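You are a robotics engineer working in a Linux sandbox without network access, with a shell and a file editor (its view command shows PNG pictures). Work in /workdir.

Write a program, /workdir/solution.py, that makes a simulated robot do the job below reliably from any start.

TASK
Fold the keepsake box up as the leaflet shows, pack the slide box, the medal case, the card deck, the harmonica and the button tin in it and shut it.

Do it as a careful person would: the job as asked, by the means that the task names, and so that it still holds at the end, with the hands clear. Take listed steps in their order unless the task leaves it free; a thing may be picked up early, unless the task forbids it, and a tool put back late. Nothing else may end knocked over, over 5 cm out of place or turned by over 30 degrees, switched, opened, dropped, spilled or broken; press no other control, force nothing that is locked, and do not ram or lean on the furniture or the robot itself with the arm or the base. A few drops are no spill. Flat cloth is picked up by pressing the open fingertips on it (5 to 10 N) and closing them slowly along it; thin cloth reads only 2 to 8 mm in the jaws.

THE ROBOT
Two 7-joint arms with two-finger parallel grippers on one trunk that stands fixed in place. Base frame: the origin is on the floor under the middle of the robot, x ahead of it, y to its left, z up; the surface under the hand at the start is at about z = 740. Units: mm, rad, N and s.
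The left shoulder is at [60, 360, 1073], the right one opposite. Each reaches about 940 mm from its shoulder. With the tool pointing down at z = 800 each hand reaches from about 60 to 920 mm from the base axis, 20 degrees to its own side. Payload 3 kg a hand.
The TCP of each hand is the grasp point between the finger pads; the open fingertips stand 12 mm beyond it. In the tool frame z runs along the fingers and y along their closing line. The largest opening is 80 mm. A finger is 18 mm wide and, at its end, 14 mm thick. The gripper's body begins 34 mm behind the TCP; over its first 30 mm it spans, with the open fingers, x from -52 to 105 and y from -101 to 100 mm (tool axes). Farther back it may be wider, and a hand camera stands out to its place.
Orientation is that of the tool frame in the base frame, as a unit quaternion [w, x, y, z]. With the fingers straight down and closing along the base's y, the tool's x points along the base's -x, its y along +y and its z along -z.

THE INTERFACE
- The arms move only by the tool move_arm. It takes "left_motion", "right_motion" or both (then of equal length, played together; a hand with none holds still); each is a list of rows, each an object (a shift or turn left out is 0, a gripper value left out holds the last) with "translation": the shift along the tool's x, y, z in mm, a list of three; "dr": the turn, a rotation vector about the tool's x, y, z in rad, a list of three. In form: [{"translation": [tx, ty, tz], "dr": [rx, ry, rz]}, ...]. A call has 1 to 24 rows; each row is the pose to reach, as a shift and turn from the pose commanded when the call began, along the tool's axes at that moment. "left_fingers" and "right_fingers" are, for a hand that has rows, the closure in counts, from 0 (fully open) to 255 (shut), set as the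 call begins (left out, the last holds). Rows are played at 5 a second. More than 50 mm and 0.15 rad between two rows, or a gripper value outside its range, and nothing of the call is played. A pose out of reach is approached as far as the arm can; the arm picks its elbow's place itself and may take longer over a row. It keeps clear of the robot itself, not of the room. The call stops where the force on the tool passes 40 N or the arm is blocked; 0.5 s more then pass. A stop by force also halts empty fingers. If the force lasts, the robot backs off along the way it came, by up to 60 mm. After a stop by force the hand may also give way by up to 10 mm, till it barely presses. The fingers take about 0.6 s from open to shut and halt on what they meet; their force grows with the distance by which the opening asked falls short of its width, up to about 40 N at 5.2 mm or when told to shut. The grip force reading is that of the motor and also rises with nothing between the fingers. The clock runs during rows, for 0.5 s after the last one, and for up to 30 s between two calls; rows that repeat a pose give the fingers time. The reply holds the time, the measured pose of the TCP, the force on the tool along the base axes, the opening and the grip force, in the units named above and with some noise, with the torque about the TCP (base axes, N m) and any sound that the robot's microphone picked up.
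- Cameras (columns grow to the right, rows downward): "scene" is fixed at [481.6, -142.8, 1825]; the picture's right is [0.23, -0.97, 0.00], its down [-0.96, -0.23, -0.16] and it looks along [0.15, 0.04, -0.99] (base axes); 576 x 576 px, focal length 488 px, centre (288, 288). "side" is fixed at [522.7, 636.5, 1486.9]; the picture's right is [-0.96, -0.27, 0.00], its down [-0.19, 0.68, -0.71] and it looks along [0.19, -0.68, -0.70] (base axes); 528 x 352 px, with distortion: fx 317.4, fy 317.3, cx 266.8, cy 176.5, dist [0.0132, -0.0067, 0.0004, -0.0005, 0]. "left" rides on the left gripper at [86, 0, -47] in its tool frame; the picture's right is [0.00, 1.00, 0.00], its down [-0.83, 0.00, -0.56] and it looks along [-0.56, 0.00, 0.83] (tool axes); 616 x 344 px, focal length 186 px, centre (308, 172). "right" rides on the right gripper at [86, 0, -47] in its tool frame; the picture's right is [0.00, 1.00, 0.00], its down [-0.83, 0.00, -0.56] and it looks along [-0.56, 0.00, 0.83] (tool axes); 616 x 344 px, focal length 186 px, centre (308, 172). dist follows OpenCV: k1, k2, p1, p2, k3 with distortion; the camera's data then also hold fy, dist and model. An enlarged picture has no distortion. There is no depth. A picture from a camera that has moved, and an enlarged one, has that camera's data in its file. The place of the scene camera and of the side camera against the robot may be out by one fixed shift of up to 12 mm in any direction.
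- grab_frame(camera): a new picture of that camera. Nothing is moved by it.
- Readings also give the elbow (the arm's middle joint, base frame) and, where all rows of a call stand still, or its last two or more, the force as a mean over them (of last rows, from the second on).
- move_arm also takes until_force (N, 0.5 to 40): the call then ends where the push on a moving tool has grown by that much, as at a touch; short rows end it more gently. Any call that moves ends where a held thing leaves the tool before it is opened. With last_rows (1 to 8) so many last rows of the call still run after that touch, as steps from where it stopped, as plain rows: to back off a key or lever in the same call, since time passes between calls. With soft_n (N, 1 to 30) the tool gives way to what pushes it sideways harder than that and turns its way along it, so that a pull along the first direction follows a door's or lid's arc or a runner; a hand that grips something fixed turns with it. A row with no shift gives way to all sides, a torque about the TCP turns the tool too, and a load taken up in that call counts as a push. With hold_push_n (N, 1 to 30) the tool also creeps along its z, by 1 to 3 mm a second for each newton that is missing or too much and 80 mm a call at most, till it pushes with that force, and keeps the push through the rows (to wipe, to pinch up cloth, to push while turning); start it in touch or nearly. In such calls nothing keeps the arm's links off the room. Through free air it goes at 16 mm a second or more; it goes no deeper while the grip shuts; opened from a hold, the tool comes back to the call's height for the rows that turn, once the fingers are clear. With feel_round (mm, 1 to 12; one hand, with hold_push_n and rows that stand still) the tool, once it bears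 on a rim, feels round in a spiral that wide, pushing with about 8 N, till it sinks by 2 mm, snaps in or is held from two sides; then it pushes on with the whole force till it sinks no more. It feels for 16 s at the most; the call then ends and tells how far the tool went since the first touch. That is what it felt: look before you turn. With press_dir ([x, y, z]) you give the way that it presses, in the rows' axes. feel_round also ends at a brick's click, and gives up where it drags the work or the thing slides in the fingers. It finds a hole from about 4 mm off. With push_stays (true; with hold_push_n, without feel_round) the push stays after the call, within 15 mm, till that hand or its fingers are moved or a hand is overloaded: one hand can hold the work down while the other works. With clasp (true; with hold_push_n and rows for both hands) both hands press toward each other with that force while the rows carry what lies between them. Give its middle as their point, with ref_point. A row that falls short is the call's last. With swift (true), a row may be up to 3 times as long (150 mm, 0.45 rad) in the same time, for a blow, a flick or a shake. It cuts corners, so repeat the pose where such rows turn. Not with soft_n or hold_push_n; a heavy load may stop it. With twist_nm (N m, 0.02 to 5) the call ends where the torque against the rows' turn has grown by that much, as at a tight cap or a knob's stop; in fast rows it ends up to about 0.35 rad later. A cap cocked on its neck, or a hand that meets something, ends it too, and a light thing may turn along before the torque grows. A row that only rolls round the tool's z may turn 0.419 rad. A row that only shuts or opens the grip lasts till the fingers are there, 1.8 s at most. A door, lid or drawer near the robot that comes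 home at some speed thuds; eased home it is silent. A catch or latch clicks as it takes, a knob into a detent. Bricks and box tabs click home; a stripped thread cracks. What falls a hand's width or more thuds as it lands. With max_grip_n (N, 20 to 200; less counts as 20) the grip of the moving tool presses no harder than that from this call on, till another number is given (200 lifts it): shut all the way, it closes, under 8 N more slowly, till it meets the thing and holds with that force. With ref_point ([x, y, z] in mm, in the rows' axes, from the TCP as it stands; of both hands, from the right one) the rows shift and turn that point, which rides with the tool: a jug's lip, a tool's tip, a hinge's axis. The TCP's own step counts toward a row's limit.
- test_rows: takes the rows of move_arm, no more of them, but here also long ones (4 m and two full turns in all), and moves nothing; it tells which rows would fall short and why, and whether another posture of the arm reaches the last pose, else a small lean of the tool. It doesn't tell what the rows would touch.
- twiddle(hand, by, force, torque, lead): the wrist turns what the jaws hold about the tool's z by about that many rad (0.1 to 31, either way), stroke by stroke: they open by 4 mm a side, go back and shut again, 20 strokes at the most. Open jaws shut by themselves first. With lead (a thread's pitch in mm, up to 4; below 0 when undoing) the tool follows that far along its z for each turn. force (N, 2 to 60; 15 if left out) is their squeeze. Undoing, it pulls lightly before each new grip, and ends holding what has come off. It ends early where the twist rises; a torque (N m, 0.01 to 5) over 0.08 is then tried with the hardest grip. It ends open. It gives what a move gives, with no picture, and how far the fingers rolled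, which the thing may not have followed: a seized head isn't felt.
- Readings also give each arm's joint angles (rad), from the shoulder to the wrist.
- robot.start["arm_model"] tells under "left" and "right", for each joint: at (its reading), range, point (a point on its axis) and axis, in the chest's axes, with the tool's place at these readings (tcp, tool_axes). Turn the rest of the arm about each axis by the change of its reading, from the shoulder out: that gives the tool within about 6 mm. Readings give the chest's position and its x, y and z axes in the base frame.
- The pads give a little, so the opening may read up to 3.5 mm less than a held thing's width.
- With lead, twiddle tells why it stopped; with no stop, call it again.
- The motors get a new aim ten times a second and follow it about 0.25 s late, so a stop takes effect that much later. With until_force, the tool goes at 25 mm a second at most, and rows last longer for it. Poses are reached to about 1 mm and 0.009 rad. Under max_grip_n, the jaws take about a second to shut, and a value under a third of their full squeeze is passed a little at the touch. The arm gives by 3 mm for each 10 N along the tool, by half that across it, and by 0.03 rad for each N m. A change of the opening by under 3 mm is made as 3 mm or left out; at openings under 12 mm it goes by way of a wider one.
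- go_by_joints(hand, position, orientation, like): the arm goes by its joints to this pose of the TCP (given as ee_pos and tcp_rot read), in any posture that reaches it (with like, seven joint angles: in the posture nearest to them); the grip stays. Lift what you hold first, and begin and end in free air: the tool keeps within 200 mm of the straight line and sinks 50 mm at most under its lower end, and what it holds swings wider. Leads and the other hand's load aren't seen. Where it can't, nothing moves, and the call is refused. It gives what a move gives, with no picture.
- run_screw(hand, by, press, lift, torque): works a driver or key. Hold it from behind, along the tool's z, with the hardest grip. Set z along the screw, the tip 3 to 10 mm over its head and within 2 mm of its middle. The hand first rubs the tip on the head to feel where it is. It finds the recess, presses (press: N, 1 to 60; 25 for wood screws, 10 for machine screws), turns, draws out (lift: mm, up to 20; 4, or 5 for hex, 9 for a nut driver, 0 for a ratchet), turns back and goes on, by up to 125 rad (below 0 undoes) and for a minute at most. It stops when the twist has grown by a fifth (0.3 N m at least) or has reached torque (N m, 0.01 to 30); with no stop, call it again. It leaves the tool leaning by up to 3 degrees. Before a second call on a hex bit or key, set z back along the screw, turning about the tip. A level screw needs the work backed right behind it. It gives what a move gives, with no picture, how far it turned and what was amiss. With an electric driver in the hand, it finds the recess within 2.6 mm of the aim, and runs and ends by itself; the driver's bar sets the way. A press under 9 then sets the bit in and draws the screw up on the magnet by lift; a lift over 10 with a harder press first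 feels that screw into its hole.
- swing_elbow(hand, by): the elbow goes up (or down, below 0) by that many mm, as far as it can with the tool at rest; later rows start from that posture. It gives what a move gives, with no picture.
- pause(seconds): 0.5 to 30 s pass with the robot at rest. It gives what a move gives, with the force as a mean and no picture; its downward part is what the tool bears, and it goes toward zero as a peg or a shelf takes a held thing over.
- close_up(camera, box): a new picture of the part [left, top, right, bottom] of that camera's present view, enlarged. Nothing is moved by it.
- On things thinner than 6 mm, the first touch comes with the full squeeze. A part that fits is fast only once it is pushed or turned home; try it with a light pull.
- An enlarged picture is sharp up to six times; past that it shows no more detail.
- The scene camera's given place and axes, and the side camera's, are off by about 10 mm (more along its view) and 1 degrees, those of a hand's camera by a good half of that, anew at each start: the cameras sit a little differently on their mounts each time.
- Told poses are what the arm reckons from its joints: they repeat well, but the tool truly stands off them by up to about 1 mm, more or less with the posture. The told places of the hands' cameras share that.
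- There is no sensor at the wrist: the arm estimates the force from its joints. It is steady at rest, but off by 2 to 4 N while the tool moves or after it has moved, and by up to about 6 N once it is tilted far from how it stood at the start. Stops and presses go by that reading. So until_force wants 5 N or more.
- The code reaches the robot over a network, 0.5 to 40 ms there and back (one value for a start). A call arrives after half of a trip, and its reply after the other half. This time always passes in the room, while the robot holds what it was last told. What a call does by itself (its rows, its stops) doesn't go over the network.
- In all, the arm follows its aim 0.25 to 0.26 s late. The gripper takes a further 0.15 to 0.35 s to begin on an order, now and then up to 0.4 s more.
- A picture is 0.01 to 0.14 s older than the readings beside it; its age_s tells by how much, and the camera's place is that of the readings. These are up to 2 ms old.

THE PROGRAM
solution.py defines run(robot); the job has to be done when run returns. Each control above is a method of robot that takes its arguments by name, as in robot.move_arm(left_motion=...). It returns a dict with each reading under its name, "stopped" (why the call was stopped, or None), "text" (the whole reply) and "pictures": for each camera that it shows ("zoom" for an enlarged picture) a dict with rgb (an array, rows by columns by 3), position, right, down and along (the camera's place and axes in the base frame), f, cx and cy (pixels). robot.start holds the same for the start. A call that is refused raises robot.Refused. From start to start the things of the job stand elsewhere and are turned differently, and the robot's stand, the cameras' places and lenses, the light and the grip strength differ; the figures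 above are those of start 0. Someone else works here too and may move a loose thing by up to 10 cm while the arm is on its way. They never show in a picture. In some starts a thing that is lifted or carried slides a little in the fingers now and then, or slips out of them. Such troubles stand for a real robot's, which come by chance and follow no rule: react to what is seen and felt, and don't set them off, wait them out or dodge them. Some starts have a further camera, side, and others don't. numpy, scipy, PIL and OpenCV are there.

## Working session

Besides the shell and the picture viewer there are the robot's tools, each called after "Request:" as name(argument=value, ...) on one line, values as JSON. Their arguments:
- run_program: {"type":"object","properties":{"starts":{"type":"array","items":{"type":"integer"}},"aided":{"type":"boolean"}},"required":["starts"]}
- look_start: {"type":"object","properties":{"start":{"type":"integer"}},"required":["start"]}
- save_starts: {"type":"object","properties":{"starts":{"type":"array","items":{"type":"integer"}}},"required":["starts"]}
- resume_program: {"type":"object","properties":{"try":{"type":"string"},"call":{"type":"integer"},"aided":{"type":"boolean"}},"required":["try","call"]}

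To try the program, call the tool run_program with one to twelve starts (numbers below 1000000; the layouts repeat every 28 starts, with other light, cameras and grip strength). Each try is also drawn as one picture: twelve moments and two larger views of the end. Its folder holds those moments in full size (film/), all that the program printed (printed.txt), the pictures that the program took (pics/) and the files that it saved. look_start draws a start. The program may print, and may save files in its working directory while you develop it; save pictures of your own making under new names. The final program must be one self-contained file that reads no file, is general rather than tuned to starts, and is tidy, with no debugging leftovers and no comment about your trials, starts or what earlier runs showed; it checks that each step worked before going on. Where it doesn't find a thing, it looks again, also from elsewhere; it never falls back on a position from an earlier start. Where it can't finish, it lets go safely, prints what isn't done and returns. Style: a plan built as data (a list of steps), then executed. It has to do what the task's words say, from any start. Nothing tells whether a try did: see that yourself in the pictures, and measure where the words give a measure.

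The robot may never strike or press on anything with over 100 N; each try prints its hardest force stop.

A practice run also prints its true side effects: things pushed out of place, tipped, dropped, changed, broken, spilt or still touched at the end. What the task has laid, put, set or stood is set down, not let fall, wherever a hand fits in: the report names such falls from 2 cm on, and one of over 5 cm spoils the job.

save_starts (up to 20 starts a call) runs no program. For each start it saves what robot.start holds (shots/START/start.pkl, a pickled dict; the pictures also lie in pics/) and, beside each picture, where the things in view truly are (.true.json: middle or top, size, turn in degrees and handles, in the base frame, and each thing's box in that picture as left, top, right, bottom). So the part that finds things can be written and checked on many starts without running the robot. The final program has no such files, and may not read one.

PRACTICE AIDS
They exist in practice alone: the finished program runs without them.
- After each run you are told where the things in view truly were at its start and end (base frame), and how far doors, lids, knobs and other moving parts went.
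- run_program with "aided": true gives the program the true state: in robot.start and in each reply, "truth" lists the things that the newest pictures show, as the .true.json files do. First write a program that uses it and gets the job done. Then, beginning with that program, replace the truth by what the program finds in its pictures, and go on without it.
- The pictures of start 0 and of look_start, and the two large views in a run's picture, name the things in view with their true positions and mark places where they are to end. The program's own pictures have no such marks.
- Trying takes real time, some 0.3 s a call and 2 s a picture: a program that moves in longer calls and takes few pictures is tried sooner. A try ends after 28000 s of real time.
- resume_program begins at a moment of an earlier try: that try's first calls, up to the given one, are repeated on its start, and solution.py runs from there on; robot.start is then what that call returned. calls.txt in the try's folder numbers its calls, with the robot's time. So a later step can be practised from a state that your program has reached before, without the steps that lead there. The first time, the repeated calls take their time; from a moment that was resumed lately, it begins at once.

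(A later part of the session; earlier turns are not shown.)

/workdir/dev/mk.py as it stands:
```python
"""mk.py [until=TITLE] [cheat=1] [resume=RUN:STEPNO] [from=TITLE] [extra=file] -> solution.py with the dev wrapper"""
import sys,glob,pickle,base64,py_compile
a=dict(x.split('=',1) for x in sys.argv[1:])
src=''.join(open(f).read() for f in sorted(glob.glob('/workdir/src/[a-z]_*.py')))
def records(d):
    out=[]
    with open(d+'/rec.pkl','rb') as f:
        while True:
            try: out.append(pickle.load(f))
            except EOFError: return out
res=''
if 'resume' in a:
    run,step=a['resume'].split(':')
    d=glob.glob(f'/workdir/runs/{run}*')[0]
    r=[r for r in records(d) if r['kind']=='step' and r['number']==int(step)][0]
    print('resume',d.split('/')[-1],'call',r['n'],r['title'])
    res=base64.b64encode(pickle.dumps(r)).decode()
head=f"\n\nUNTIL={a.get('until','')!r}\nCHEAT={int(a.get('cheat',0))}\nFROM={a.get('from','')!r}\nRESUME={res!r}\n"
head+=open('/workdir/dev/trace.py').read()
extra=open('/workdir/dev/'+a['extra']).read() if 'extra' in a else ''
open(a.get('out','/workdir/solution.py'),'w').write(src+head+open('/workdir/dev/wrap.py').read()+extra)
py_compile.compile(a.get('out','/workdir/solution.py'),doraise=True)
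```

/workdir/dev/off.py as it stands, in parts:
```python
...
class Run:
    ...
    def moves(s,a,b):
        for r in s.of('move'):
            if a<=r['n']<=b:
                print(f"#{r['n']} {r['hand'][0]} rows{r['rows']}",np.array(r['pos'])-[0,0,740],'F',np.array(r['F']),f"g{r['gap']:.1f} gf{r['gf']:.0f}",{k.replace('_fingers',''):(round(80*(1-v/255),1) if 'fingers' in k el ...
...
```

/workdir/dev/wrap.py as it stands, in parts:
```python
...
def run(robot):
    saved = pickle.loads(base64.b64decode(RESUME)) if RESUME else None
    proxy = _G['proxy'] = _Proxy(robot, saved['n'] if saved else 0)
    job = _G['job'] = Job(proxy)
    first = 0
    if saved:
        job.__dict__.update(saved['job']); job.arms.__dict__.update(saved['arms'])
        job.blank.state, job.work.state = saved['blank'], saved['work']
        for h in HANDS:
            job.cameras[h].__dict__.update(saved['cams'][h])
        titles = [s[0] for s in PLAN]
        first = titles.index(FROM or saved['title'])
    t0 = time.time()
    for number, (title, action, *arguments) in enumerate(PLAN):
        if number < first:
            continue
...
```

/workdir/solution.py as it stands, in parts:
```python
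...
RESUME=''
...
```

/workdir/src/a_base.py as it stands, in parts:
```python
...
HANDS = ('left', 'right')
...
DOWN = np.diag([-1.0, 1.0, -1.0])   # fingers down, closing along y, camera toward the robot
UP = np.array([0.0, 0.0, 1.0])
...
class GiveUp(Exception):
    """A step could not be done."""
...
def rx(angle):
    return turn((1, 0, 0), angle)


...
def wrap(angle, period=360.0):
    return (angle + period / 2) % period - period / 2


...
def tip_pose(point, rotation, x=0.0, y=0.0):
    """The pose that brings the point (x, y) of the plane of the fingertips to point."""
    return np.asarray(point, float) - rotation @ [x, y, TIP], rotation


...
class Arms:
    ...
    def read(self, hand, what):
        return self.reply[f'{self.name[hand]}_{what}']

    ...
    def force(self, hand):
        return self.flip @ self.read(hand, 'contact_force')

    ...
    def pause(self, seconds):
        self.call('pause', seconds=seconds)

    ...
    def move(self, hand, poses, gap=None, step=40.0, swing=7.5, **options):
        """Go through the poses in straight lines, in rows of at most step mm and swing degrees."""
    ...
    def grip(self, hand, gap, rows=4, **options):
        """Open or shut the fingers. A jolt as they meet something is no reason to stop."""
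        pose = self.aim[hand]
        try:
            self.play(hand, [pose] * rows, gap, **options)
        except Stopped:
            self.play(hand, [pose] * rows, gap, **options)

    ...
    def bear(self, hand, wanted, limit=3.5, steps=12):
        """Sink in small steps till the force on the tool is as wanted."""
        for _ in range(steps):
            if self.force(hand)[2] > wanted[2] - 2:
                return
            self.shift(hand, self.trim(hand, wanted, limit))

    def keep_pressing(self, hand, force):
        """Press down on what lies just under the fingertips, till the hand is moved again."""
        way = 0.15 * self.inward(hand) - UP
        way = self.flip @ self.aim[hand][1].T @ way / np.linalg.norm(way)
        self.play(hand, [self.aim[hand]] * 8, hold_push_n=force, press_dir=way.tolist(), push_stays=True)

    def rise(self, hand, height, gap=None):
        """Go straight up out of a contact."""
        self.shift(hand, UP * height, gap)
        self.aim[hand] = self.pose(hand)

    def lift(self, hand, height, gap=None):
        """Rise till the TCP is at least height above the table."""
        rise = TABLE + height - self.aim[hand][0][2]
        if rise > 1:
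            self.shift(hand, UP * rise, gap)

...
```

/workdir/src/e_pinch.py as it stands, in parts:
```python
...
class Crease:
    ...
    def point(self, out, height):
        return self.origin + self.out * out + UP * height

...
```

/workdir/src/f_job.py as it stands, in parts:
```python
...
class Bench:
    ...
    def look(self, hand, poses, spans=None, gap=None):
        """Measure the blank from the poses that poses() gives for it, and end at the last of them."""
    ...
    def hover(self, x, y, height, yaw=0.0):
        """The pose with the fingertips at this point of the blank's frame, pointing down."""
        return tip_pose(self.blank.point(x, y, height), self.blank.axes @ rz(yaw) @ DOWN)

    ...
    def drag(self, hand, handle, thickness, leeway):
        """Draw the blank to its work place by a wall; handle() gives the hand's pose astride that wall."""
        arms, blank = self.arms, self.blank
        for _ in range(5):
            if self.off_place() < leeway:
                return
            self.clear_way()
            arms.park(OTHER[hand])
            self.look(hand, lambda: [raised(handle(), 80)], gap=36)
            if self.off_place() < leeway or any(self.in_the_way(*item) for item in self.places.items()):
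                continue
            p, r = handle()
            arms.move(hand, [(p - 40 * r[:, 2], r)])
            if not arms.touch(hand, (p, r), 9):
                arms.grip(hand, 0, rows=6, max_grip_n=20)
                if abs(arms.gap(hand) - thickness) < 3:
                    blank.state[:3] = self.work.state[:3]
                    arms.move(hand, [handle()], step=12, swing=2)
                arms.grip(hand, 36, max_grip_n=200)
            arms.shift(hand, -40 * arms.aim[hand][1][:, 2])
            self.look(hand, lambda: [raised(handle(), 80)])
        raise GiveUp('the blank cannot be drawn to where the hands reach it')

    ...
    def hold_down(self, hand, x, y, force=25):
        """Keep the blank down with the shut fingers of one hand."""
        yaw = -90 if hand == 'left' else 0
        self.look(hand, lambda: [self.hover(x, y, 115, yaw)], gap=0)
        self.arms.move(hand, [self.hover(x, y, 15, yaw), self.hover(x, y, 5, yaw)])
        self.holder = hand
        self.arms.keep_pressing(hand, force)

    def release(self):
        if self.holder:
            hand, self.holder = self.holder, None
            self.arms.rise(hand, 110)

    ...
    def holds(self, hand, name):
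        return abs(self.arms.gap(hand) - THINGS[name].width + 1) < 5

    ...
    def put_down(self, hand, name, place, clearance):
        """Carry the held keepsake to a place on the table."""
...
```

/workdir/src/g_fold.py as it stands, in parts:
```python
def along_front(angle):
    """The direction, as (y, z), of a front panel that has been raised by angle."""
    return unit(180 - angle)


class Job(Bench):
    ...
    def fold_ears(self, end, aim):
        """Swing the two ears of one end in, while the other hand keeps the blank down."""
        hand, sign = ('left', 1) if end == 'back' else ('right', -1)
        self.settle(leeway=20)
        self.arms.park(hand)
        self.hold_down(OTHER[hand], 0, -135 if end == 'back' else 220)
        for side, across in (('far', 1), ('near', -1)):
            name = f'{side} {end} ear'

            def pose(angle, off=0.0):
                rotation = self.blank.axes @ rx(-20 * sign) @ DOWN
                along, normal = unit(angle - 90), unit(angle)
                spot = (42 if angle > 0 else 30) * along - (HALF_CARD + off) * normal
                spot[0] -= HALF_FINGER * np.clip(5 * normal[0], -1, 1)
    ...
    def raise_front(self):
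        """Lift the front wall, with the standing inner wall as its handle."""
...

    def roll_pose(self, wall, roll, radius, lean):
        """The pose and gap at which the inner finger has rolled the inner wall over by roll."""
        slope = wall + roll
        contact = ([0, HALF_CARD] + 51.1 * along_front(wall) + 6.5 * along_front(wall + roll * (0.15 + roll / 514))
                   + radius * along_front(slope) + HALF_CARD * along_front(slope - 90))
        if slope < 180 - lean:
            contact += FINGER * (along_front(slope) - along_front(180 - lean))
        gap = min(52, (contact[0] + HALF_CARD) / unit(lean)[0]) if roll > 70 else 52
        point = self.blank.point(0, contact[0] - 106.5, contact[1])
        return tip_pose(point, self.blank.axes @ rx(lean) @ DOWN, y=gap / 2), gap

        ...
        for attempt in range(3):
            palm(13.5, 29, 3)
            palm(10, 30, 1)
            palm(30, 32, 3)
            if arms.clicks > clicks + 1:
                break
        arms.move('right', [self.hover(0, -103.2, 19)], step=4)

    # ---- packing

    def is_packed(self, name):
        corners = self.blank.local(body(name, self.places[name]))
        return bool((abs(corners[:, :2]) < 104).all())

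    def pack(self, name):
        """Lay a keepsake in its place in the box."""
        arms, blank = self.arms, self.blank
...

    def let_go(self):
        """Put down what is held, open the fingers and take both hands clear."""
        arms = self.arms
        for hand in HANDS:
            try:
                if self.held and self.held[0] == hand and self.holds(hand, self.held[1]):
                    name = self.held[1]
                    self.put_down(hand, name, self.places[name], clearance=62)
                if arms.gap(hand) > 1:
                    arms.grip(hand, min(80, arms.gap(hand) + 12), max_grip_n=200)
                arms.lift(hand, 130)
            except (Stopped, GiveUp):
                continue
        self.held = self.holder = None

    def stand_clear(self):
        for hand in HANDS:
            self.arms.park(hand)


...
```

```bash
cd /workdir; cat dev/fold.py | head -220; ls shots/10 shots/10/pics; python3 - <<'E'
import json,glob
f=glob.glob('/workdir/shots/10/pics/*scene.true.json')[0]
j=json.load(open(f))
for t in (j if isinstance(j,list) else j.get('things',j)): print(t)
E
```

```text
class Fail(Exception): pass
def rel(b,h,poses,gap=None,**kw):
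    a={h+'_motion':b.rows(h,poses)}
    if gap is not None: a[h+'_fingers']=int(round(255*(1-min(80,max(0,gap))/80)))
    r=b.call('move_arm',**a,**kw); b.cmd[h]=poses[-1]
    if r['stopped']: b.cmd[h]=b.pose(h); print('stop',r['stopped'][:60]); raise Fail()
    return r
def rot2(h): h=np.radians(h); return np.array([[np.cos(h),-np.sin(h)],[np.sin(h),np.cos(h)]])
def hook_step(a,L,D,hmax):
    """gap and tilt that hold the flap at angle a"""
    e=np.array([np.cos(np.radians(a)),np.sin(np.radians(a))]); n=np.array([e[1],-e[0]])
    o=np.array([D,-1.5])+1.5*n
    q=o+(L-6)*e
    w=np.sqrt(q@q-17.5**2); h=np.degrees(np.arctan2(q[1],q[0])-np.arctan2(17.5,w))
    if h>hmax or a>90:
        h=hmax; M=rot2(h); s=17.5 if a<90+h else 0
        w=(o@n-s*(M[:,1]@n))/(M[:,0]@n)
    return float(np.clip(w-13.5,0,80)),h+1.0
PARTS={'left side':((-101.6,0),(-1,0),51.4),'right side':((101.6,0),(1,0),51.4),
 'left lid wing':((-97,240),(-1,0),43),'right lid wing':((97,240),(1,0),43),'lid flap':((0,360.5),(0,1),42.5),'inner wall':((0,-161),(0,-1),51)}
class Fold:
    def __init__(s,b,h,name,cam):
        s.b=b;s.h=h;s.name=name;s.o,s.ud,s.L=PARTS[name]; s.cam=cam; s.locate()
    def locate(s):
        B=Box(s.b); H=Hinge(B,s.o,s.ud,1)
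        s.H=H if H.R0[:,0]@s.cam>0 else Hinge(B,s.o,s.ud,-1)
    def a(s): return s.b.truth['keepsake box '+s.name]['now']+(s.b.truth['keepsake box wall top']['now'] if s.name=='inner wall' else 0)
    def rep(s,tag):
        b=s.b;t=b.truth['keepsake box']
        print(f'#{b.n} {tag} a={s.a():.0f} F',np.round(b.force(s.h)).astype(int),f'g{b.gap(s.h):.1f}/{b.last[s.h+"_finger_force"]:.0f}',[int(v) for v in t['centre'][:2]],int(t['yaw']))
    def chk(s,r):
        if r['stopped']: s.rep('STOP');raise Fail()
    def seat(s,D,g,t,P):
        b,h,H=s.b,s.h,s.H
        b.move({h:[H.pose(D,g,t,14),H.pose(D,g,t,4)]},{h:g}); s.chk(hp(b,h,[b.cmd[h]]*6,n=P))
    def step(s,D,g,t,P,**kw):
        b,h=s.b,s.h
        s.chk(b.move({h:[s.H.pose(D,g,t,4)]},{h:g},astep=0.025,hold_push_n=P,press_dir=vd(b,h),**kw))
    def off(s):
        b,h=s.b,s.h
        g=b.gap(h); t=s.t; p,R=b.cmd[h]; q=p+R@s.H.corner(g)
        t2=t*0.7; R2=s.H.R(t2); g2=min(80,g+10)
        b.rise(h,q-R2@s.H.corner(g2)-p+[0,0,19],gap=g2,R=R2);s.rep('free');s.locate()
    def u(s): return s.b.force(s.h)@s.H.u
    def P(s): return s.b.force(s.h)[2]
    def T(s): return np.array(s.b.last[s.h+'_wrist_torque'])@s.H.ax
    def gf(s): return s.b.last[s.h+'_finger_force']
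    def tl(s): return np.degrees(np.arcsin(s.b.pose(s.h)[1][:,2]@s.H.u))
    def turn(s,t,n,gap=None,du=0,up=0,hold=0,**kw):
        b,h,H=s.b,s.h,s.H
        p,R=b.cmd[h]; c=H.corner(b.gap(h)); t0=s.t; s.t=t
        rows=[(p+R@c-H.u*du*x+[0,0,up*x]-H.R(t0+(t-t0)*x)@c,H.R(t0+(t-t0)*x)) for x in np.arange(1,n+1)/n]
        return rel(b,h,rows+rows[-1:]*hold,gap,**kw)
    def note(s,tag,full=False):
        s.log.append(f'{tag}:a{s.a():.0f} g{s.b.gap(s.h):.1f}/{s.gf():.0f} u{s.u():.0f} z{s.P():.0f}'+(f' T{s.T():.1f} {s.tl():.1f} c{s.t:.1f}' if full else ''))
    def fix(s,P,U): return dict(du=float(np.clip(0.2*(U-s.u()),-1,2)),up=float(max(-1.5,0.25*(s.P()-P))))
    def lift(s,P=28):
        b,h,H=s.b,s.h,s.H; a0=s.a(); flat=a0<2.5
        e=s.L*np.cos(np.radians(a0))+0.5; D=min(93.5-e-5,50)
        w=D-13.5+e; s.t=-1.6; s.log=[]
        try:
            s.seat(D,min(80,w+5),s.t,6)
            s.turn(s.t,2,gap=w-2,du=1,hold=2)
            s.turn(s.t,3,up=0.27*(s.P()-P+2),hold=1)
            du=3-s.u(); dT=-0.2-s.T()
            s.turn(s.t+np.clip(-1.7*dT-0.085*du,-1.5,1.5),3,hold=1,**s.fix(P,3))
            g=b.gap(h)-8/b.k
            s.turn(s.t,4,gap=g); s.note('s')
            s.turn(0.5,3,**s.fix(P+2,6))
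            s.turn(2.5,3,**s.fix(P+1,7));s.note('t')
            g=b.gap(h)-(20 if flat else 15)/b.k
            s.turn(s.t,4,gap=g); s.note('s')
            for t in (((8,12,16,19,22) if s.name=='inner wall' else (8,11,14)) if flat else (8,13,18,22,26,30)):
                if s.gf()<(13 if flat else 9 if t<20 else 10): g-=3
                s.turn(t,max(2,int((t-s.t)/1.5+1)),gap=g,**s.fix(P-(0 if flat else 3),7 if flat else 4)); s.note(t)
                if s.gf()<1.5 and t<18: break
            b.call('pause',seconds=2 if flat else 4)
            s.turn(s.t,3,gap=max(b.gap(h),g+3))
        except Fail: s.note('STOP')
        print(s.name,' |'.join(s.log))
        b.rise(h,[0,0,10]); b.rise(h,[0,0,15],gap=80); s.locate(); print('  rest',s.a(),b.truth['keepsake box']['centre'])
    def lift2(s,amax=125,P=25,F=8):
        b,h,H=s.b,s.h,s.H; a0=s.a(); L=s.L
        e=L*np.cos(np.radians(a0))+0.5; D=min(93.5-e-5,50)
        w=D-13.5+e; s.t=-1.6; s.log=[]
        try:
            s.seat(D,min(80,w+5),s.t,6)
            s.turn(s.t,2,gap=w-2,du=1,hold=2)
            s.turn(s.t,3,up=0.27*(s.P()-P+2),hold=1)
            g=b.gap(h)-12/b.k
            s.turn(1,4,gap=g,**s.fix(P,4)); s.note('s')
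            hs=min(L*np.sin(np.radians(a0)),17); D=b.gap(h)+13.5-e
            def width(t):
                t=np.radians(t); c=hs+D*np.sin(t); return D*np.cos(t)+np.sqrt(max(L*L-c*c,0))
            for t in (7,12,16,20,23,26,28,30):
                want=b.gap(h)+width(t)-width(s.t)-F/b.k
                if want<g-0.7: g=min(want,g-3)
                s.turn(t,max(2,int((t-s.t)/1.5+1)),gap=g,**s.fix(P,3)); s.note(t)
            s.log.append(f'D{D:.1f}')
            gend,_=hook_step(amax,L,D,25); g0=g; n=int(np.ceil((g0-gend)/7))
            for k in range(1,n+1):
                if s.gf()>14: break
                g=g0+(gend-g0)*k/n; s.turn(30-5*max(0,2*k/n-1),3,gap=g,**s.fix(P-5,0)); s.note('c')
            b.call('pause',seconds=4); s.note('w')
            s.turn(s.t,3,gap=b.gap(h)+8,up=0.25*(s.P()-8)); s.note('o')
            s.turn(s.t,3,gap=b.gap(h)+15); s.note('o')
        except Fail: s.note('STOP')
        print(s.name,' |'.join(s.log))
        b.rise(h,[0,0,10]); b.rise(h,[0,0,25],gap=80); s.locate(); print('  rest',s.a(),b.truth['keepsake box']['centre'])
    def hook(s,D,amax,hmax,dwell=5,P=15):
        b,h,H=s.b,s.h,s.H; a0=s.a()
        g,t=hook_step(a0,s.L,D,hmax); t=max(t-3,-1)
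        log=[]
        try:
            s.seat(D,min(80,g+10),t,10)
            n=int(np.ceil((amax-a0)/10))
            for a in a0+(amax-a0)*np.arange(1,n+1)/n:
                g,t=hook_step(a,s.L,D,hmax); s.step(D,g,t,P); log.append(f'{a:.0f}:{s.a():.0f}/{s.gf():.0f}')
            b.call('pause',seconds=dwell)
            for k in (0.85,0.7,0.55):
                g,t2=hook_step(amax*k,s.L,D,hmax); s.step(D,min(80,g+3),t,P)
        except Fail: log.append('STOP')
        print('  hook',' '.join(log))
        b.rise(h,[0,0,14]);b.rise(h,[0,0,40],gap=80);s.locate(); print('  rest',s.a(),b.truth['keepsake box']['centre'])
    def fold(s,target):
        b,h=s.b,s.h
        for k in range(8):
            a=s.a()
            if a>target-3: return
            b.move({h:[s.H.pose(42,80,0,70)]},{h:80})
            if s.L*np.sin(np.radians(a))<19.5: s.lift()
            elif a<60: s.hook(41 if s.L>50 else 44,125,30,dwell=3)
            else: s.hook(s.L+8,target/0.587,22)

def hold(b,h,B,x,y,cam,P=25,lean=0,gap=0):
    R=B.R@rv([1,0,0],lean)@rz(cam-180)@DOWN
    p=tcp(B.P(x,y,3),R)
    b.move({h:[(p+[0,0,110],R)]},{h:gap}); b.move({h:[(p+[0,0,12],R),(p+[0,0,2],R)]})
    hp(b,h,[b.cmd[h]]*8,n=P,push_stays=True)
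def ear(b,h,B,sx,sy,emax,cam=180,r=42,zt=20,lean=20):
    side='keepsake box '+('left' if sx<0 else 'right'); name=side+(' front' if sy<0 else ' back')+' ear'
    R=B.R@rv([1,0,0],-sy*lean)@rz(cam-180)@DOWN
    k=np.sign((B.R.T@R[:,1])[1])*-sy; corner=np.array([0,k*13.5,11.7])
    def pose(e,out=0):
        e=np.radians(e); d=np.array([np.sin(e),-np.cos(e)]); n=np.array([np.cos(e),np.sin(e)])
        c=(r if e>0 else 30)*d-(1.5+out)*n-np.array([8.75*np.clip(n[0]*5,-1,1),0])
        if e<0: c[0]=57*d[0]-1.5-8.75-out
        return B.P(sx*(101.6-c[0]),sy*(103.2-c[1]),zt)-R@corner,R
    e0=-46; p,_=pose(e0,6)
    b.move({h:[(p+[0,0,70],R)]},{h:0}); b.call('grab_frame',camera=h); b.go(h,p); log=[]
    A=lambda:f"{b.A(name):.0f}/{b.A(side+' side'):.0f}:{np.linalg.norm(b.force(h)):.0f}"
    for es in ((e0/2,1),(10,20),(30,45),(60,75,90),(105,120,135),(emax,)):
        b.move({h:[pose(e) for e in es]},step=8); log.append(A())
    b.call('pause',seconds=4)
    b.move({h:[pose(e) for e in (130,110,90,75)]},step=8)
    b.rise(h,[0,0,60]); print(name[13:],' '.join(log),'rest',A(),b.truth['keepsake box']['centre'],b.truth['keepsake box']['yaw'])

def fr(b):
    T=b.truth; f=b.A
    return f"{f('front wall'):.0f}/{f('wall top'):.0f}+{f('inner wall'):.0f}"
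def front1(b,h,B,lam=32):
    R=B.R@rv([1,0,0],lam)@rz(-90)@DOWN; c=np.array([8.75,0,11.7])
    def pose(r,a): a=np.radians(a); return B.P(0,-106.5-r*np.cos(a),1.5+r*np.sin(a))-R@c,R
    p,_=pose(110,5.2)
    b.move({h:[(p+[0,0,100],R)]},{h:0}); b.go(h,p+[0,0,15]); b.call('grab_frame',camera=h); b.go(h,p); log=[]
    for w in ((90,6.5),(76,8.5),(67,13),(65,22),(65,35),(65,50),(65,62),(65,74),(65,84)):
        b.move({h:[pose(*w)]},step=6); log.append(f'{w[1]}:{fr(b)} F{b.force(h)[1]:.0f},{b.force(h)[2]:.0f}')
    b.call('pause',seconds=4)
    b.move({h:[pose(65,70),pose(65,50),pose(68,35),pose(85,35)]},step=8)
    print(log,'rest',fr(b),b.truth['keepsake box']['centre'])
def roll_pose(B,th,phi,r,lam,gmax=52,back=1.5,g=None):
    e=lambda a:np.array([-np.cos(np.radians(a)),np.sin(np.radians(a))])
    ab=th+phi; C=np.array([0,1.5])+51.1*e(th)+6.5*e(th+phi*(0.15+0.35*phi/180))+r*e(ab)+1.5*e(ab-90)
    if ab<180-lam: C=C+13.5*e(ab)-13.5*e(180-lam)
    if g is None: g=min(gmax,(C[0]+back)/np.cos(np.radians(lam))) if phi>70 else gmax
    R=B.R@rv([1,0,0],lam)@DOWN
    return (B.P(0,-106.5+C[0],C[1])-R@np.array([0,g/2,11.7]),R),g
def front2(b,h,B):
    (p,R),g=roll_pose(B,25,45,30,32)
    b.move({h:[(p+[0,-20,50],R)]},{h:g}); b.call('grab_frame',camera='left'); b.go(h,p); b.call('grab_frame',camera=h)
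    T=b.truth; f=b.A
    for w in ((50,45,30,32),(70,46,30,32),(86,48,30,32),(88,62,28.5,32),(89,76,28,32),(89,90,28,32),(89,105,28,24),(89,120,28,16),(90,135,29,9),(90,143,30,6),(90,150,31,3),(90,156,32,0),(90,162,32,0),(90,168,33,0),(90,174,33,0),(90,180,33,0)):
        q,g=roll_pose(B,*w)
        b.strict=False
        for k in range(4):
            r=b.move({h:[q]},{h:g},step=5,astep=0.06)
            if 'held thing' not in (r['stopped'] or ''): break
        print(w[:2],fr(b),np.round(b.force(h)).astype(int),f'g{b.gap(h)}/{b.last[h+"_finger_force"]:.0f}',T['keepsake box']['centre'][1:],f"s{f('left side'):.0f},{f('right side'):.0f} e{f('left front ear'):.0f},{f('right front ear'):.0f}",[k+str(b.last[k]) for k in b.last if k not in b.r.start and 'allow' not in k and 'still' not in k])
        if r['stopped']: return
    q,g=roll_pose(B,90,180,33,0,g=9.5); b.move({h:[q]*5},{h:0});print(fr(b),b.gap(h),[k+str(b.last[k]) for k in b.last if k not in b.r.start and 'allow' not in k and 'still' not in k])
def over(b,h,B,name,amax,cam,r=43,Fmax=25):
    """push a standing flap over with shut fingers"""
    o,ud,L=PARTS[name]; H=Hinge(B,o,ud,1)
    if H.R0[:,0]@cam<0: H=Hinge(B,o,ud,-1)
    R=H.R0; A=lambda:b.truth['keepsake box '+name]['now']; log=[]
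    def pose(a,out=0):
        a=np.radians(a); q=r*np.array([np.cos(a),np.sin(a)])+(1.5+out)*np.array([np.sin(a),-np.cos(a)])
        return tcp(H.o+H.u*(q[0]+13.5)+[0,0,1.5+q[1]],R),R
    p,_=pose(A(),10)
    b.move({h:[(p+[0,0,70],R)]},{h:0}); b.call('grab_frame',camera=h); b.go(h,p)
    b.move({h:[pose(a) for a in (90,105,120,132)]},step=8)
    a=132
    while a<amax+25 and A()<amax and b.force(h)[2]<Fmax:
        a+=5; b.move({h:[pose(a)]*2}); log.append(f'{a}:{A():.0f} {b.force(h)@H.u:.0f},{b.force(h)[2]:.0f}')
    b.call('pause',seconds=5); m=A()
    b.move({h:[pose(x) for x in np.arange(a-10,70,-12)]},step=8)
    b.rise(h,[0,0,60]); print(name,log,m,'rest',A(),ang(b))
def front1b(b,h,B,psi0,r=30):
    e=lambda a:np.array([0,-np.cos(np.radians(a)),np.sin(np.radians(a))])
    def pose(th,psi,up=0): return B.P(*(np.array([0,-106.5,1.5])+57.6*e(th)+(r+up)*e(psi))),B.R@rv([1,0,0],90-psi)@DOWN
    p,R=pose(0,psi0,45)
    b.move({h:[(p+[0,0,40],R),(p,R)]},{h:50}); b.call('grab_frame',camera=h); b.move({h:[pose(0,psi0)]})
    b.move({h:[pose(0,psi0)]*5},{h:0}); log=[f'g{b.gap(h)} {fr(b)}']
    for th in (10,25,45,65,80,88):
        b.move({h:[pose(th,psi0+(102-psi0)*th/88)]},step=4); log.append(f'{th}:{fr(b)} F{b.force(h)[1]:.0f},{b.force(h)[2]:.0f}')
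    b.call('pause',seconds=4)
    b.move({h:[pose(th,psi0+(102-psi0)*th/88) for th in (75,62)]},step=5)
    b.move({h:[b.cmd[h]]*4},{h:40}); b.rise(h,[0,0,50])
    print(log,'rest',fr(b),b.truth['keepsake box']['centre'])
def E2(a): a=np.radians(a); return np.array([np.cos(a),np.sin(a)])
shots/10:
pics
start.pkl

shots/10/pics:
000_left.json
000_left.png
000_left.true.json
000_right.json
000_right.png
000_right.true.json
000_scene.json
000_scene.png
000_scene.true.json
000_side.json
000_side.png
000_side.true.json
{'name': 'keepsake box', 'centre': [622.0, -43.0, 741.0], 'size': [203.0, 213.0, 3.0], 'yaw': -4.0, 'tilt': 0, 'foot_top_z': [740.0, 743.0], 'box': [212, 212, 328, 325]}
{'name': 'slide box', 'centre': [656.0, 464.0, 750.0], 'size': [75.0, 54.0, 21.0], 'yaw': 52.0, 'tilt': 0, 'foot_top_z': [740.0, 761.0], 'box': [54, 167, 84, 203]}
{'name': 'keepsake box inside', 'top': [622.0, -42.0, 743.0], 'size': [176.0, 176.0], 'yaw': -4.0}
{'name': 'medal case', 'centre': [811.0, 419.0, 750.0], 'size': [70.0, 44.0, 20.0], 'yaw': -10.0, 'tilt': 0, 'foot_top_z': [740.0, 760.0], 'box': [98, 116, 130, 151]}
{'name': 'card deck', 'centre': [537.0, -503.0, 749.0], 'size': [88.0, 56.0, 18.0], 'yaw': -175.0, 'tilt': 0, 'foot_top_z': [740.0, 758.0], 'box': [448, 346, 463, 385]}
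{'name': 'harmonica', 'centre': [652.0, -360.0, 749.0], 'size': [100.0, 27.0, 19.0], 'yaw': 114.0, 'tilt': 0, 'foot_top_z': [740.0, 759.0], 'box': [380, 289, 424, 305]}
{'name': 'button tin', 'centre': [883.0, -291.0, 750.0], 'size': [50.0, 50.0, 20.0], 'yaw': -138.0, 'tilt': 0, 'foot_top_z': [740.0, 760.0], 'box': [392, 186, 414, 208]}
{'name': 'keepsake box inner wall', 'centre': [607.0, -232.0, 741.0], 'handles': [[606.0, -250.0, 741.0]], 'moves': 'turns', 'axis': [-1.0, 0.08, 0.0], 'pivot': [609.0, -207.0, 741.0], 'now': 0.0, 'shut_open': [90.0, 0.0], 'box': [319, 256, 369, 337]}
{'name': 'keepsake box left front ear', 'centre': [485.0, -166.0, 741.0], 'handles': [[494.0, -189.0, 741.0]], 'moves': 'turns', 'axis': [-1.0, 0.08, 0.0], 'pivot': [487.0, -137.0, 741.0], 'now': -0.0, 'shut_open': [90.0, 0.0], 'box': [287, 325, 317, 350]}
{'name': 'keepsake box wall top', 'centre': [610.0, -204.0, 741.0], 'moves': 'turns', 'axis': [-1.0, 0.08, 0.0], 'pivot': [610.0, -201.0, 741.0], 'now': -0.0, 'shut_open': [90.0, 0.0], 'box': [317, 255, 350, 333]}
{'name': 'keepsake box left back ear', 'centre': [505.0, 97.0, 741.0], 'handles': [[517.0, 119.0, 741.0]], 'moves': 'turns', 'axis': [1.0, -0.08, 0.0], 'pivot': [502.0, 69.0, 741.0], 'now': 0.0, 'shut_open': [90.0, 0.0], 'box': [184, 282, 213, 309]}
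{'name': 'keepsake box back wall', 'centre': [632.0, 88.0, 741.0], 'moves': 'turns', 'axis': [1.0, -0.08, 0.0], 'pivot': [630.0, 63.0, 741.0], 'now': -0.0, 'shut_open': [90.0, 0.0], 'box': [192, 204, 246, 289]}
{'name': 'keepsake box front wall', 'centre': [612.0, -175.0, 741.0], 'moves': 'turns', 'axis': [-1.0, 0.08, 0.0], 'pivot': [614.0, -150.0, 741.0], 'now': -0.0, 'shut_open': [90.0, 0.0], 'box': [296, 246, 349, 333]}
{'name': 'keepsake box left lid wing', 'centre': [524.0, 227.0, 741.0], 'handles': [[511.0, 240.0, 741.0]], 'moves': 'turns', 'axis': [0.08, 1.0, 0.0], 'pivot': [544.0, 222.0, 741.0], 'now': 0.0, 'shut_open': [90.0, 0.0], 'box': [144, 259, 190, 287]}
{'name': 'keepsake box lid', 'centre': [641.0, 215.0, 741.0], 'moves': 'turns', 'axis': [1.0, -0.08, 0.0], 'pivot': [634.0, 114.0, 741.0], 'now': 0.0, 'shut_open': [90.0, 0.0], 'box': [128, 174, 226, 279]}
{'name': 'keepsake box left side', 'centre': [495.0, -34.0, 741.0], 'moves': 'turns', 'axis': [0.08, 1.0, 0.0], 'pivot': [520.0, -36.0, 741.0], 'now': 0.0, 'shut_open': [90.0, 0.0], 'box': [204, 290, 295, 344]}
```

```bash
cd /workdir/dev; python3 -c "
from off import *
r=Run('082_start5')
r.moves(640,720)
" | cut -c1-230 | sed -e 's/[nf]be=[0-9]* //g; s/max_grip_n/mg/' | head -70; grep -n "STOP" ../runs/082_start5/log.txt | tail -8 | cut -c1-220
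```

```text
#642 r rows3 [ 580.7 -173.6  141.6] F [ 0.5  0.2 -1.2] g49.8 gf0 {'right': 49.9} T 590 -33 -2 FW=44 WT=43 IW=-1 NS=86 nfe=83 FS=87 
#645 r rows7 [ 582.  -248.    56.5] F [-1.9 -1.3  4. ] g52.8 gf0 {'right': 52.1} T 591 -33 -2 FW=44 WT=43 IW=-1 NS=86 nfe=83 ffe=84 
#646 r rows9 [ 582.9 -213.4   78.8] F [-0.7 -3.1  3.4] g52.8 gf0 {'right': 52.1} T 591 -33 -2 FW=45 WT=51 NS=86 nfe=83 ffe=84 
#647 r rows7 [ 583.5 -180.3   85.3] F [ 0.5 -3.2  2. ] g52.8 gf0 {'right': 52.1} T 591 -29 -2 FW=55 WT=60 IW=1 NS=86 nfe=85 ffe=85 
#648 r rows6 [ 585.  -153.1   80.7] F [-0.3 -1.7  2.9] g52.8 gf0 {'right': 52.1} T 592 -25 -2 FW=61 WT=70 IW=2 NS=86 nfe=86 ffe=86 
#649 r rows3 [ 585.3 -144.2   70.9] F [-0.2 -1.8  4.7] g52.8 gf1 {'right': 52.1} T 592 -24 -2 FW=61 WT=82 IW=4 NS=86 nfe=86 ffe=86 
#650 r rows3 [ 586.4 -134.5   70. ] F [-0.2 -5.4  6.6] g35.0 gf0 {'right': 34.8} T 593 -16 -2 FW=61 WT=84 IW=4 NS=86 nfe=86 ffe=86 
#651 r rows2 [ 586.4 -133.3   63.3] F [-0.4 -2.9  7.7] g38.0 gf0 {'right': 37.3} T 593 -5 -2 FW=49 WT=95 IW=5 NS=86 nfe=84 ffe=84 
#652 r rows3 [ 585.9 -130.    59.3] F [-1.4 -4.1  9. ] g35.3 gf1 {'right': 35.1} T 592 -1 -2 FW=46 WT=104 IW=7 NS=87 nfe=85 ffe=85 
#653 r rows3 [ 586.  -128.4   59.3] F [-4.1 -1.3 18.4] g33.1 gf2 {'right': 31.7} T 592 -1 -2 FW=44 WT=108 IW=8 NS=91 nfe=88 ffe=88 
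#654 r rows2 [ 586.3 -126.3   61.7] F [-9.3 -0.8 32.5] g30.0 gf3 {'right': 28.9} T 592 -1 -2 FW=44 WT=107 IW=9 NS=91 nfe=90 ffe=89 
#655 r rows1 [ 587.7 -124.1   64.3] F [2.7 0.3 3.7] g26.2 gf0 {'right': 26.7} T 593 -1 -1 FW=46 WT=108 IW=8 NS=91 nfe=88 ffe=88 STOP
#656 l rows3 [588.8  54.1 128.8] F [-0.3  0.8 -0.7] g0.0 gf0 {} T 593 -1 -1 FW=45 WT=108 IW=8 NS=91 nfe=88 ffe=88 
#657 r rows4 [ 587.6 -123.7   65.2] F [0.6 0.5 1.1] g38.4 gf0 {'mg': 200, 'right': 38.3} T 593 -1 -1 FW=53 WT=104 IW=7 NS=91 nfe=88 ffe=88 
#658 r rows2 [ 586.4 -124.6  127.3] F [ 0.3 -1.1  0.3] g38.4 gf0 {} T 593 3 -2 FW=45 WT=62 IW=1 NS=91 nfe=88 ffe=88 
#659 r rows10 [ 348.4 -407.7  229.8] F [ 0.1 -0.2 -0.2] g38.4 gf0 {} T 593 3 -2 FW=45 IW=1 NS=91 nfe=88 FS=91 ffe=88 
#660 l rows1 [594.2  51.6 125.5] F [-1.9  0.6  1.1] g0.0 gf0 {'left': 0.0} T 593 3 -2 FW=45 IW=1 NS=91 nfe=88 FS=91 ffe=88 
#663 l rows1 [595.3  88.6 127. ] F [0.1 0.3 0.1] g0.0 gf0 {'left': 0.0} T 593 3 -2 IW=1 NS=91 nfe=88 FS=91 ffe=88 
#666 l rows4 [594.4  90.   16.7] F [0.6 0.7 1. ] g0.0 gf0 {} T 593 3 -2 FW=45 NS=91 nfe=88 FS=91 ffe=88 
#667 l rows8 [594.8  89.4  14.8] F [-6.2  5.9 31.2] g0.0 gf0 {'hold_push_n': 28, 'push_stays': True} T 593 3 -2 FW=45 NS=91 nfe=88 FS=91 ffe=88 
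#668 r rows8 [ 584.4 -235.3  110.5] F [ 0.5 -0.5 -1.8] g50.2 gf0 {'right': 49.9} T 593 3 -2 FW=45 WT=62 IW=1 NS=91 nfe=88 FS=91 
#671 r rows3 [ 588.3 -136.8  141.5] F [-1.2  0.7  0. ] g50.2 gf0 {'right': 49.9} T 593 3 -2 FW=45 WT=62 IW=1 NS=91 nfe=88 FS=91 
#674 r rows7 [ 586.7 -211.3   56.9] F [ 1.4 -2.3  2.4] g50.2 gf0 {'right': 52.1} T 593 3 -2 FW=45 WT=62 IW=1 NS=91 nfe=88 FS=91 
#675 r rows9 [ 587.4 -177.2   79.5] F [-1.2 -1.9  2.2] g50.2 gf0 {'right': 52.1} T 593 3 -2 FW=45 WT=62 IW=1 nfe=88 FS=91 ffe=88 
#676 r rows7 [ 587.8 -144.9   85.9] F [-0.5 -2.7  2. ] g53.2 gf0 {'right': 52.1} T 593 3 -2 FW=50 WT=65 IW=1 nfe=88 FS=91 ffe=88 
#677 r rows6 [ 588.3 -117.    80.6] F [ 0.1 -2.7  1.8] g53.6 gf0 {'right': 52.1} T 593 3 -2 FW=48 WT=63 IW=2 nfe=88 FS=91 ffe=88 
#678 r rows3 [ 588.9 -109.7   73.8] F [-2.1 -3.2  6.4] g53.2 gf0 {'right': 52.1} T 593 3 -2 FW=48 WT=95 IW=3 nfe=88 FS=91 ffe=88 
#679 r rows3 [589.1 -99.8  76.4] F [-5.2 -8.9 18.5] g34.6 gf0 {'right': 34.8} T 594 3 -2 FW=69 WT=89 IW=2 nfe=89 FS=91 ffe=89 
#680 r rows2 [ 588.9 -100.5   74. ] F [-13.  -13.7  33.5] g36.9 gf0 {'right': 37.3} T 594 3 -2 FW=66 WT=103 IW=1 nfe=88 FS=91 ffe=89 
#681 r rows3 [ 590.6 -100.8   75.3] F [ 2.  -4.9  5.3] g37.6 gf0 {'right': 35.1} T 595 7 -1 FW=60 WT=88 IW=2 nfe=88 FS=91 ffe=88 STOP
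#682 l rows3 [595.3  89.6 127.3] F [-0.7  0.6  0.6] g0.0 gf0 {} T 595 11 -1 FW=56 WT=90 IW=3 NS=91 nfe=88 ffe=88 
#683 r rows4 [ 590.  -100.6   73.1] F [-0.8 -2.8  3.7] g49.8 gf0 {'mg': 200, 'right': 49.6} T 595 23 -1 FW=41 WT=75 IW=2 NS=91 nfe=87 ffe=87 
#684 r rows2 [ 589.3 -100.6  127.6] F [ 0.2 -2.3  2.4] g49.8 gf0 {} T 595 24 -1 FW=41 WT=62 IW=2 NS=91 nfe=87 ffe=87 
#685 l rows13 [349.5 410.2 224.8] F [ 0.9  0.4 -0.8] g0.0 gf0 {} T 595 24 -1 FW=41 WT=62 IW=2 NS=91 nfe=87 FS=91 ffe=87 
#686 r rows13 [492.    3.5 118.4] F [ 0.6 -1.7 -1.4] g35.7 gf0 {'right': 36.1} T 595 24 -1 FW=41 WT=62 IW=2 NS=91 nfe=87 FS=91 ffe=87 
#689 r rows1 [494.3  24.7 119.4] F [-1.2 -0.4 -1.7] g35.7 gf0 {'right': 36.1} T 595 24 -1 FW=41 WT=62 IW=2 NS=91 nfe=87 FS=91 ffe=87 
#692 r rows2 [497.6  25.9  79.5] F [ 0.6 -2.6  1.3] g35.7 gf0 {} T 595 24 -1 FW=41 WT=62 IW=2 NS=91 nfe=87 FS=91 ffe=87 
#693 r rows8 [495.6  25.6  39.3] F [-0.2  0.1  1.5] g35.7 gf0 {'until_force': 9} T 595 24 -1 FW=41 WT=62 IW=2 NS=91 nfe=87 FS=91 ffe=87 
#694 r rows6 [495.7  25.7  39.6] F [0.  1.  1.4] g3.0 gf26 {'mg': 20, 'right': 0.0} T 596 24 -2 FW=41 WT=62 IW=2 NS=92 nfe=88 FS=91 ffe=87 
#695 r rows5 [501.5 -29.1  40.2] F [-0.4 -0.3 -0.2] g3.0 gf26 {} T 602 -28 0 FW=41 WT=62 IW=2 NS=92 nfe=88 FS=91 ffe=87 
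#696 r rows4 [500.8 -29.5  39.4] F [-0.1 -0.2 -1.3] g35.7 gf0 {'mg': 200, 'right': 36.1} T 602 -28 0 FW=41 WT=62 IW=2 NS=92 nfe=88 FS=91 ffe=87 
#697 r rows1 [504.  -30.   79.5] F [-0.3 -0.5 -0.3] g35.7 gf0 {} T 602 -28 0 FW=41 WT=62 IW=2 NS=92 nfe=88 FS=91 ffe=87 
#698 r rows2 [500.5 -30.4 119.5] F [-0.2  0.  -0.9] g35.7 gf0 {} T 602 -28 0 FW=41 WT=62 IW=2 NS=92 nfe=88 FS=91 ffe=87 
#701 r rows1 [501.  -30.1 130. ] F [-0.5  0.  -0.2] g35.7 gf0 {} T 602 -28 0 FW=41 WT=62 IW=2 NS=92 nfe=88 FS=91 ffe=87 
#702 r rows13 [ 348.6 -409.1  230.3] F [-0.8 -1.3  1.1] g35.7 gf0 {} T 602 -28 0 FW=41 WT=62 IW=2 nfe=88 
#703 l rows12 [603.9  57.5 124.7] F [0.2 0.2 0. ] g0.0 gf0 {'left': 0.0} T 602 -28 0 IW=2 NS=92 nfe=88 FS=91 ffe=87 
#706 l rows4 [601.6  58.7  16.6] F [-0.7  0.4  0.9] g0.0 gf0 {} T 602 -28 0 FW=41 NS=92 nfe=88 FS=91 ffe=87 
#707 l rows8 [601.6  58.8  14.8] F [-8.1  3.8 29.5] g0.0 gf0 {'hold_push_n': 28, 'push_stays': True} T 602 -28 0 FW=41 NS=92 nfe=88 FS=91 ffe=87 
#708 r rows8 [ 602.9 -265.7  112.8] F [-0.3  0.1 -0.2] g49.8 gf0 {'right': 49.9} T 602 -28 0 FW=41 WT=62 IW=2 NS=92 FS=91 
#711 r rows3 [ 602.9 -167.8  140.3] F [ 0.3 -2.3  0.5] g49.8 gf0 {'right': 49.9} T 603 -28 0 FW=41 WT=62 IW=2 NS=92 FS=91 ffe=87 
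#714 r rows7 [ 602.2 -243.1   55.9] F [-0.9 -1.4  1.3] g52.8 gf0 {'right': 52.1} T 603 -28 0 FW=41 WT=62 IW=2 NS=92 nfe=88 FS=91 
#715 r rows9 [ 602.3 -208.6   78.6] F [-1.9 -1.5  2.7] g52.8 gf0 {'right': 52.1} T 603 -28 0 FW=41 WT=62 IW=2 nfe=88 FS=91 ffe=87 
#716 r rows7 [ 601.8 -175.1   85.1] F [-1.  -0.5  0.3] g52.8 gf0 {'right': 52.1} T 603 -28 0 FW=51 WT=65 IW=2 nfe=89 FS=91 ffe=88 
#717 r rows6 [ 601.3 -148.5   80.3] F [-0.3 -1.9  2.5] g52.8 gf0 {'right': 52.1} T 603 -28 0 FW=47 WT=65 IW=1 NS=92 nfe=88 ffe=88 
#718 r rows3 [ 601.9 -140.8   73. ] F [-1.4 -4.7  8.8] g52.8 gf0 {'right': 52.1} T 603 -28 0 FW=47 WT=98 IW=3 NS=92 nfe=88 ffe=88 
#719 r rows3 [ 602.2 -131.3   75.4] F [-6.  -9.7 17.9] g34.6 gf0 {'right': 34.8} T 603 -28 0 FW=68 WT=93 IW=2 NS=92 nfe=89 ffe=89 
#720 r rows2 [ 602.  -132.8   73.3] F [-13.  -13.6  32.8] g36.5 gf0 {'right': 37.3} T 603 -28 0 FW=64 WT=105 NS=92 nfe=89 ffe=88 
22:#62 78s   STOP move_arm stopped in row 6 (left hand): the force on the tool changed by as much as was asked; the comman | T 604 -97 -6 
100:#515 690s   STOP move_arm stopped in row 3 (right hand): the force on the tool passed its limit at 42 N (the readings are | T 590 -27 -1 WT=14 NS=88 nfe=81 nbe=86 FS=88 ffe=83 fbe=87
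122:#636 842s   STOP move_arm stopped in row 1 (left hand): the force on the tool passed its limit at 40 N (the readings are  | T 587 -33 -2 FW=44 WT=43 IW=-1 nfe=83 nbe=82 FS=87 ffe=84 fbe=86
126:#655 866s   STOP move_arm stopped in row 1 (right hand): the force on the tool passed its limit at 42 N (the readings are | T 593 -1 -1 FW=46 WT=108 IW=8 NS=91 nfe=88 nbe=82 ffe=88 fbe=85
135:#681 899s   STOP move_arm stopped in row 2 (right hand): the force on the tool passed its limit at 40 N (the readings are | T 595 7 -1 FW=60 WT=88 IW=2 nfe=88 nbe=82 FS=91 ffe=88 fbe=85
145:#723 958s   STOP move_arm stopped in row 2 (right hand): the force on the tool passed its limit at 46 N (the readings are | T 604 -26 0 FW=62 WT=103 IW=4 nfe=89 nbe=82 FS=91 ffe=88 fbe=85
```

```bash
cd /workdir; cat dev/ed.py
python3 - <<'E'
import re
s=open('/workdir/src/g_fold.py').read()
a=s.index("    def roll_pose(self"); b=s.index("    # ---- packing")
new='''    def jaws(self, y, z, lean, gap):
        """The pose with the right hand astride the front wall, its inner fingertip's edge at (y, z)."""
        return tip_pose(self.blank.point(0, y, z), self.blank.axes @ rx(lean) @ DOWN, y=gap / 2)

    def roll_inner_wall(self):
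        """Stand the front wall up with the outer finger, and roll the inner wall down with the inner one."""
        arms = self.arms
        arms.move('right', [self.jaws(-172, 135, 36, 45), self.jaws(-172, 80, 36, 45)], gap=45)
        for y, z, lean, gap in ROLL:
            arms.move('right', [self.jaws(y, z, lean, gap)], gap, step=6, swing=3.5)

    def seat_tabs(self):
        """Pinch the double wall and rock the hand, which works the tabs into their slots, then press them home."""
        arms, blank = self.arms, self.blank

        def pinch(lean):
            return blank.point(0, -103.2, 26), blank.axes @ rx(lean) @ DOWN

        arms.move('right', [pinch(-12)] * 5, gap=0, step=3, max_grip_n=24)
        for lean in (-6, 0, 6, 0, -6, -12):
            arms.move('right', [pinch(lean)], swing=2)
        arms.grip('right', 32, max_grip_n=200)
        arms.move('right', [pinch(0)], swing=4)
        arms.bear('right', arms.force('right') + 28 * UP, limit=3)
        arms.pause(2)
        arms.move('right', [pinch(0)], step=4)

    def lock_front(self):
        """Roll the inner wall over the ears, and press its tabs into their slots."""
        arms, blank = self.arms, self.blank
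        for attempt in range(1):
            if not self.holder:
                self.raise_front()
            clicks = arms.clicks
            self.roll_inner_wall()
            self.release()
            self.seat_tabs()
            arms.rise('right', 70)
            blank['front wall'], blank['wall top'], blank['inner wall'] = 89, 87, 93
            self.look('right', lambda: [self.hover(0, -240, 100), self.hover(0, -140, 130)], {'front wall': (30, 94)})
            if blank['front wall'] > 82 and arms.clicks > clicks:
                return
        raise GiveUp('the tabs of the front wall do not catch')

'''
s=s[:a]+new+s[b:]
s=s.replace('''def along_front(angle):''','''# The roll of the inner wall: y and z of the inner fingertip's edge, the hand's lean and its gap.
ROLL = ((-150, 70, 36, 45), (-122, 58, 36, 45), (-99, 57, 36, 45), (-85, 61, 36, 45), (-72.5, 64, 36, 45),
        (-68, 53, 27, 46), (-68.5, 43.5, 19, 42.5), (-72, 34.5, 11, 37.5), (-76, 26, 3, 33), (-78, 14, -12, 35))


def along_front(angle):''')
s=s.replace("0, -135 if end == 'back' else 220)","0, -185 if end == 'back' else 220)")
a=s.index("    def let_go(self)"); b=s.index("    def stand_clear")
s=s[:a]+'''    def let_go(self):
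        """Put down what is held, open the fingers and take both hands clear, the one that holds the blank last."""
        arms = self.arms
        for hand in sorted(HANDS, key=lambda hand: hand == self.holder):
            try:
                if self.held and self.held[0] == hand and self.holds(hand, self.held[1]):
                    name = self.held[1]
                    self.put_down(hand, name, self.places[name], clearance=62)
                if arms.gap(hand) > 1:
                    arms.grip(hand, 80, max_grip_n=200)
                arms.lift(hand, 130)
            except (Stopped, GiveUp):
                continue
        self.held = self.holder = None

'''+s[b:]
open('/workdir/src/g_fold.py','w').write(s)

s=open('/workdir/src/a_base.py').read()
a=s.index("    def keep_pressing"); b=s.index("    def rise(self")
s=s[:a]+s[b:]
open('/workdir/src/a_base.py','w').write(s)
s=open('/workdir/src/f_job.py').read()
s=s.replace('''        self.arms.move(hand, [self.hover(x, y, 15, yaw), self.hover(x, y, 5, yaw)])
        self.holder = hand
        self.arms.keep_pressing(hand, force)
''','''        self.arms.move(hand, [self.hover(x, y, 15, yaw), self.hover(x, y, 6, yaw)])
        self.holder = hand
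        self.arms.bear(hand, self.arms.force(hand) + force * UP)
''')
open('/workdir/src/f_job.py','w').write(s)

s=open('/workdir/dev/mk.py').read()
a=s.index("if 'resume' in a:"); b=s.index("head=f")
s=s[:a]+'''if 'resume' in a:
    rs=[]
    for part in a['resume'].split(','):
        run,step=part.split(':')
        d=(glob.glob(f'/workdir/runs/{run}') or glob.glob(f'/workdir/runs/{run}*'))[0]
        rec=records(d)
        r=[r for r in rec if r['kind']=='step' and r['number']==int(step)][0]
        print('resume',d.split('/')[-1],'call',r['n'],r['title'])
        rs.append(r)
    res=base64.b64encode(pickle.dumps(rs)).decode()
'''+s[b:]
open('/workdir/dev/mk.py','w').write(s)
s=open('/workdir/dev/wrap.py').read()
s=s.replace('''    saved = pickle.loads(base64.b64decode(RESUME)) if RESUME else None
''','''    saved = pickle.loads(base64.b64decode(RESUME)) if RESUME else None
    if saved:
        def _far(s):
            a = s['arms']
            return sum(np.linalg.norm(a['flip'] @ a['aim'][h][0] - robot.start[a['name'][h] + '_ee_pos']) for h in HANDS)
        saved = min(saved, key=_far)
''')
open('/workdir/dev/wrap.py','w').write(s)
E
python3 dev/mk.py cheat=1 resume=082_start10:12,082_start5:12,082_start12:12 until="raise the far wing"
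```

```text
def sub(f,old,new,count=1):
    p='/workdir/src/'+f if '/' not in f else f
    s=open(p).read()
    assert s.count(old)>=1, ('missing',f,old[:70])
    assert count!=1 or s.count(old)==1, ('ambiguous',f,old[:70])
    open(p,'w').write(s.replace(old,new))
def between(f,start,end,new):
    p='/workdir/src/'+f if '/' not in f else f
    s=open(p).read(); a=s.index(start); b=s.index(end,a+1) if end else len(s)
    open(p,'w').write(s[:a]+new+s[b:])
resume 082_start10 call 733 raise the front wall
resume 082_start5 call 616 raise the front wall
resume 082_start12 call 586 raise the front wall
```

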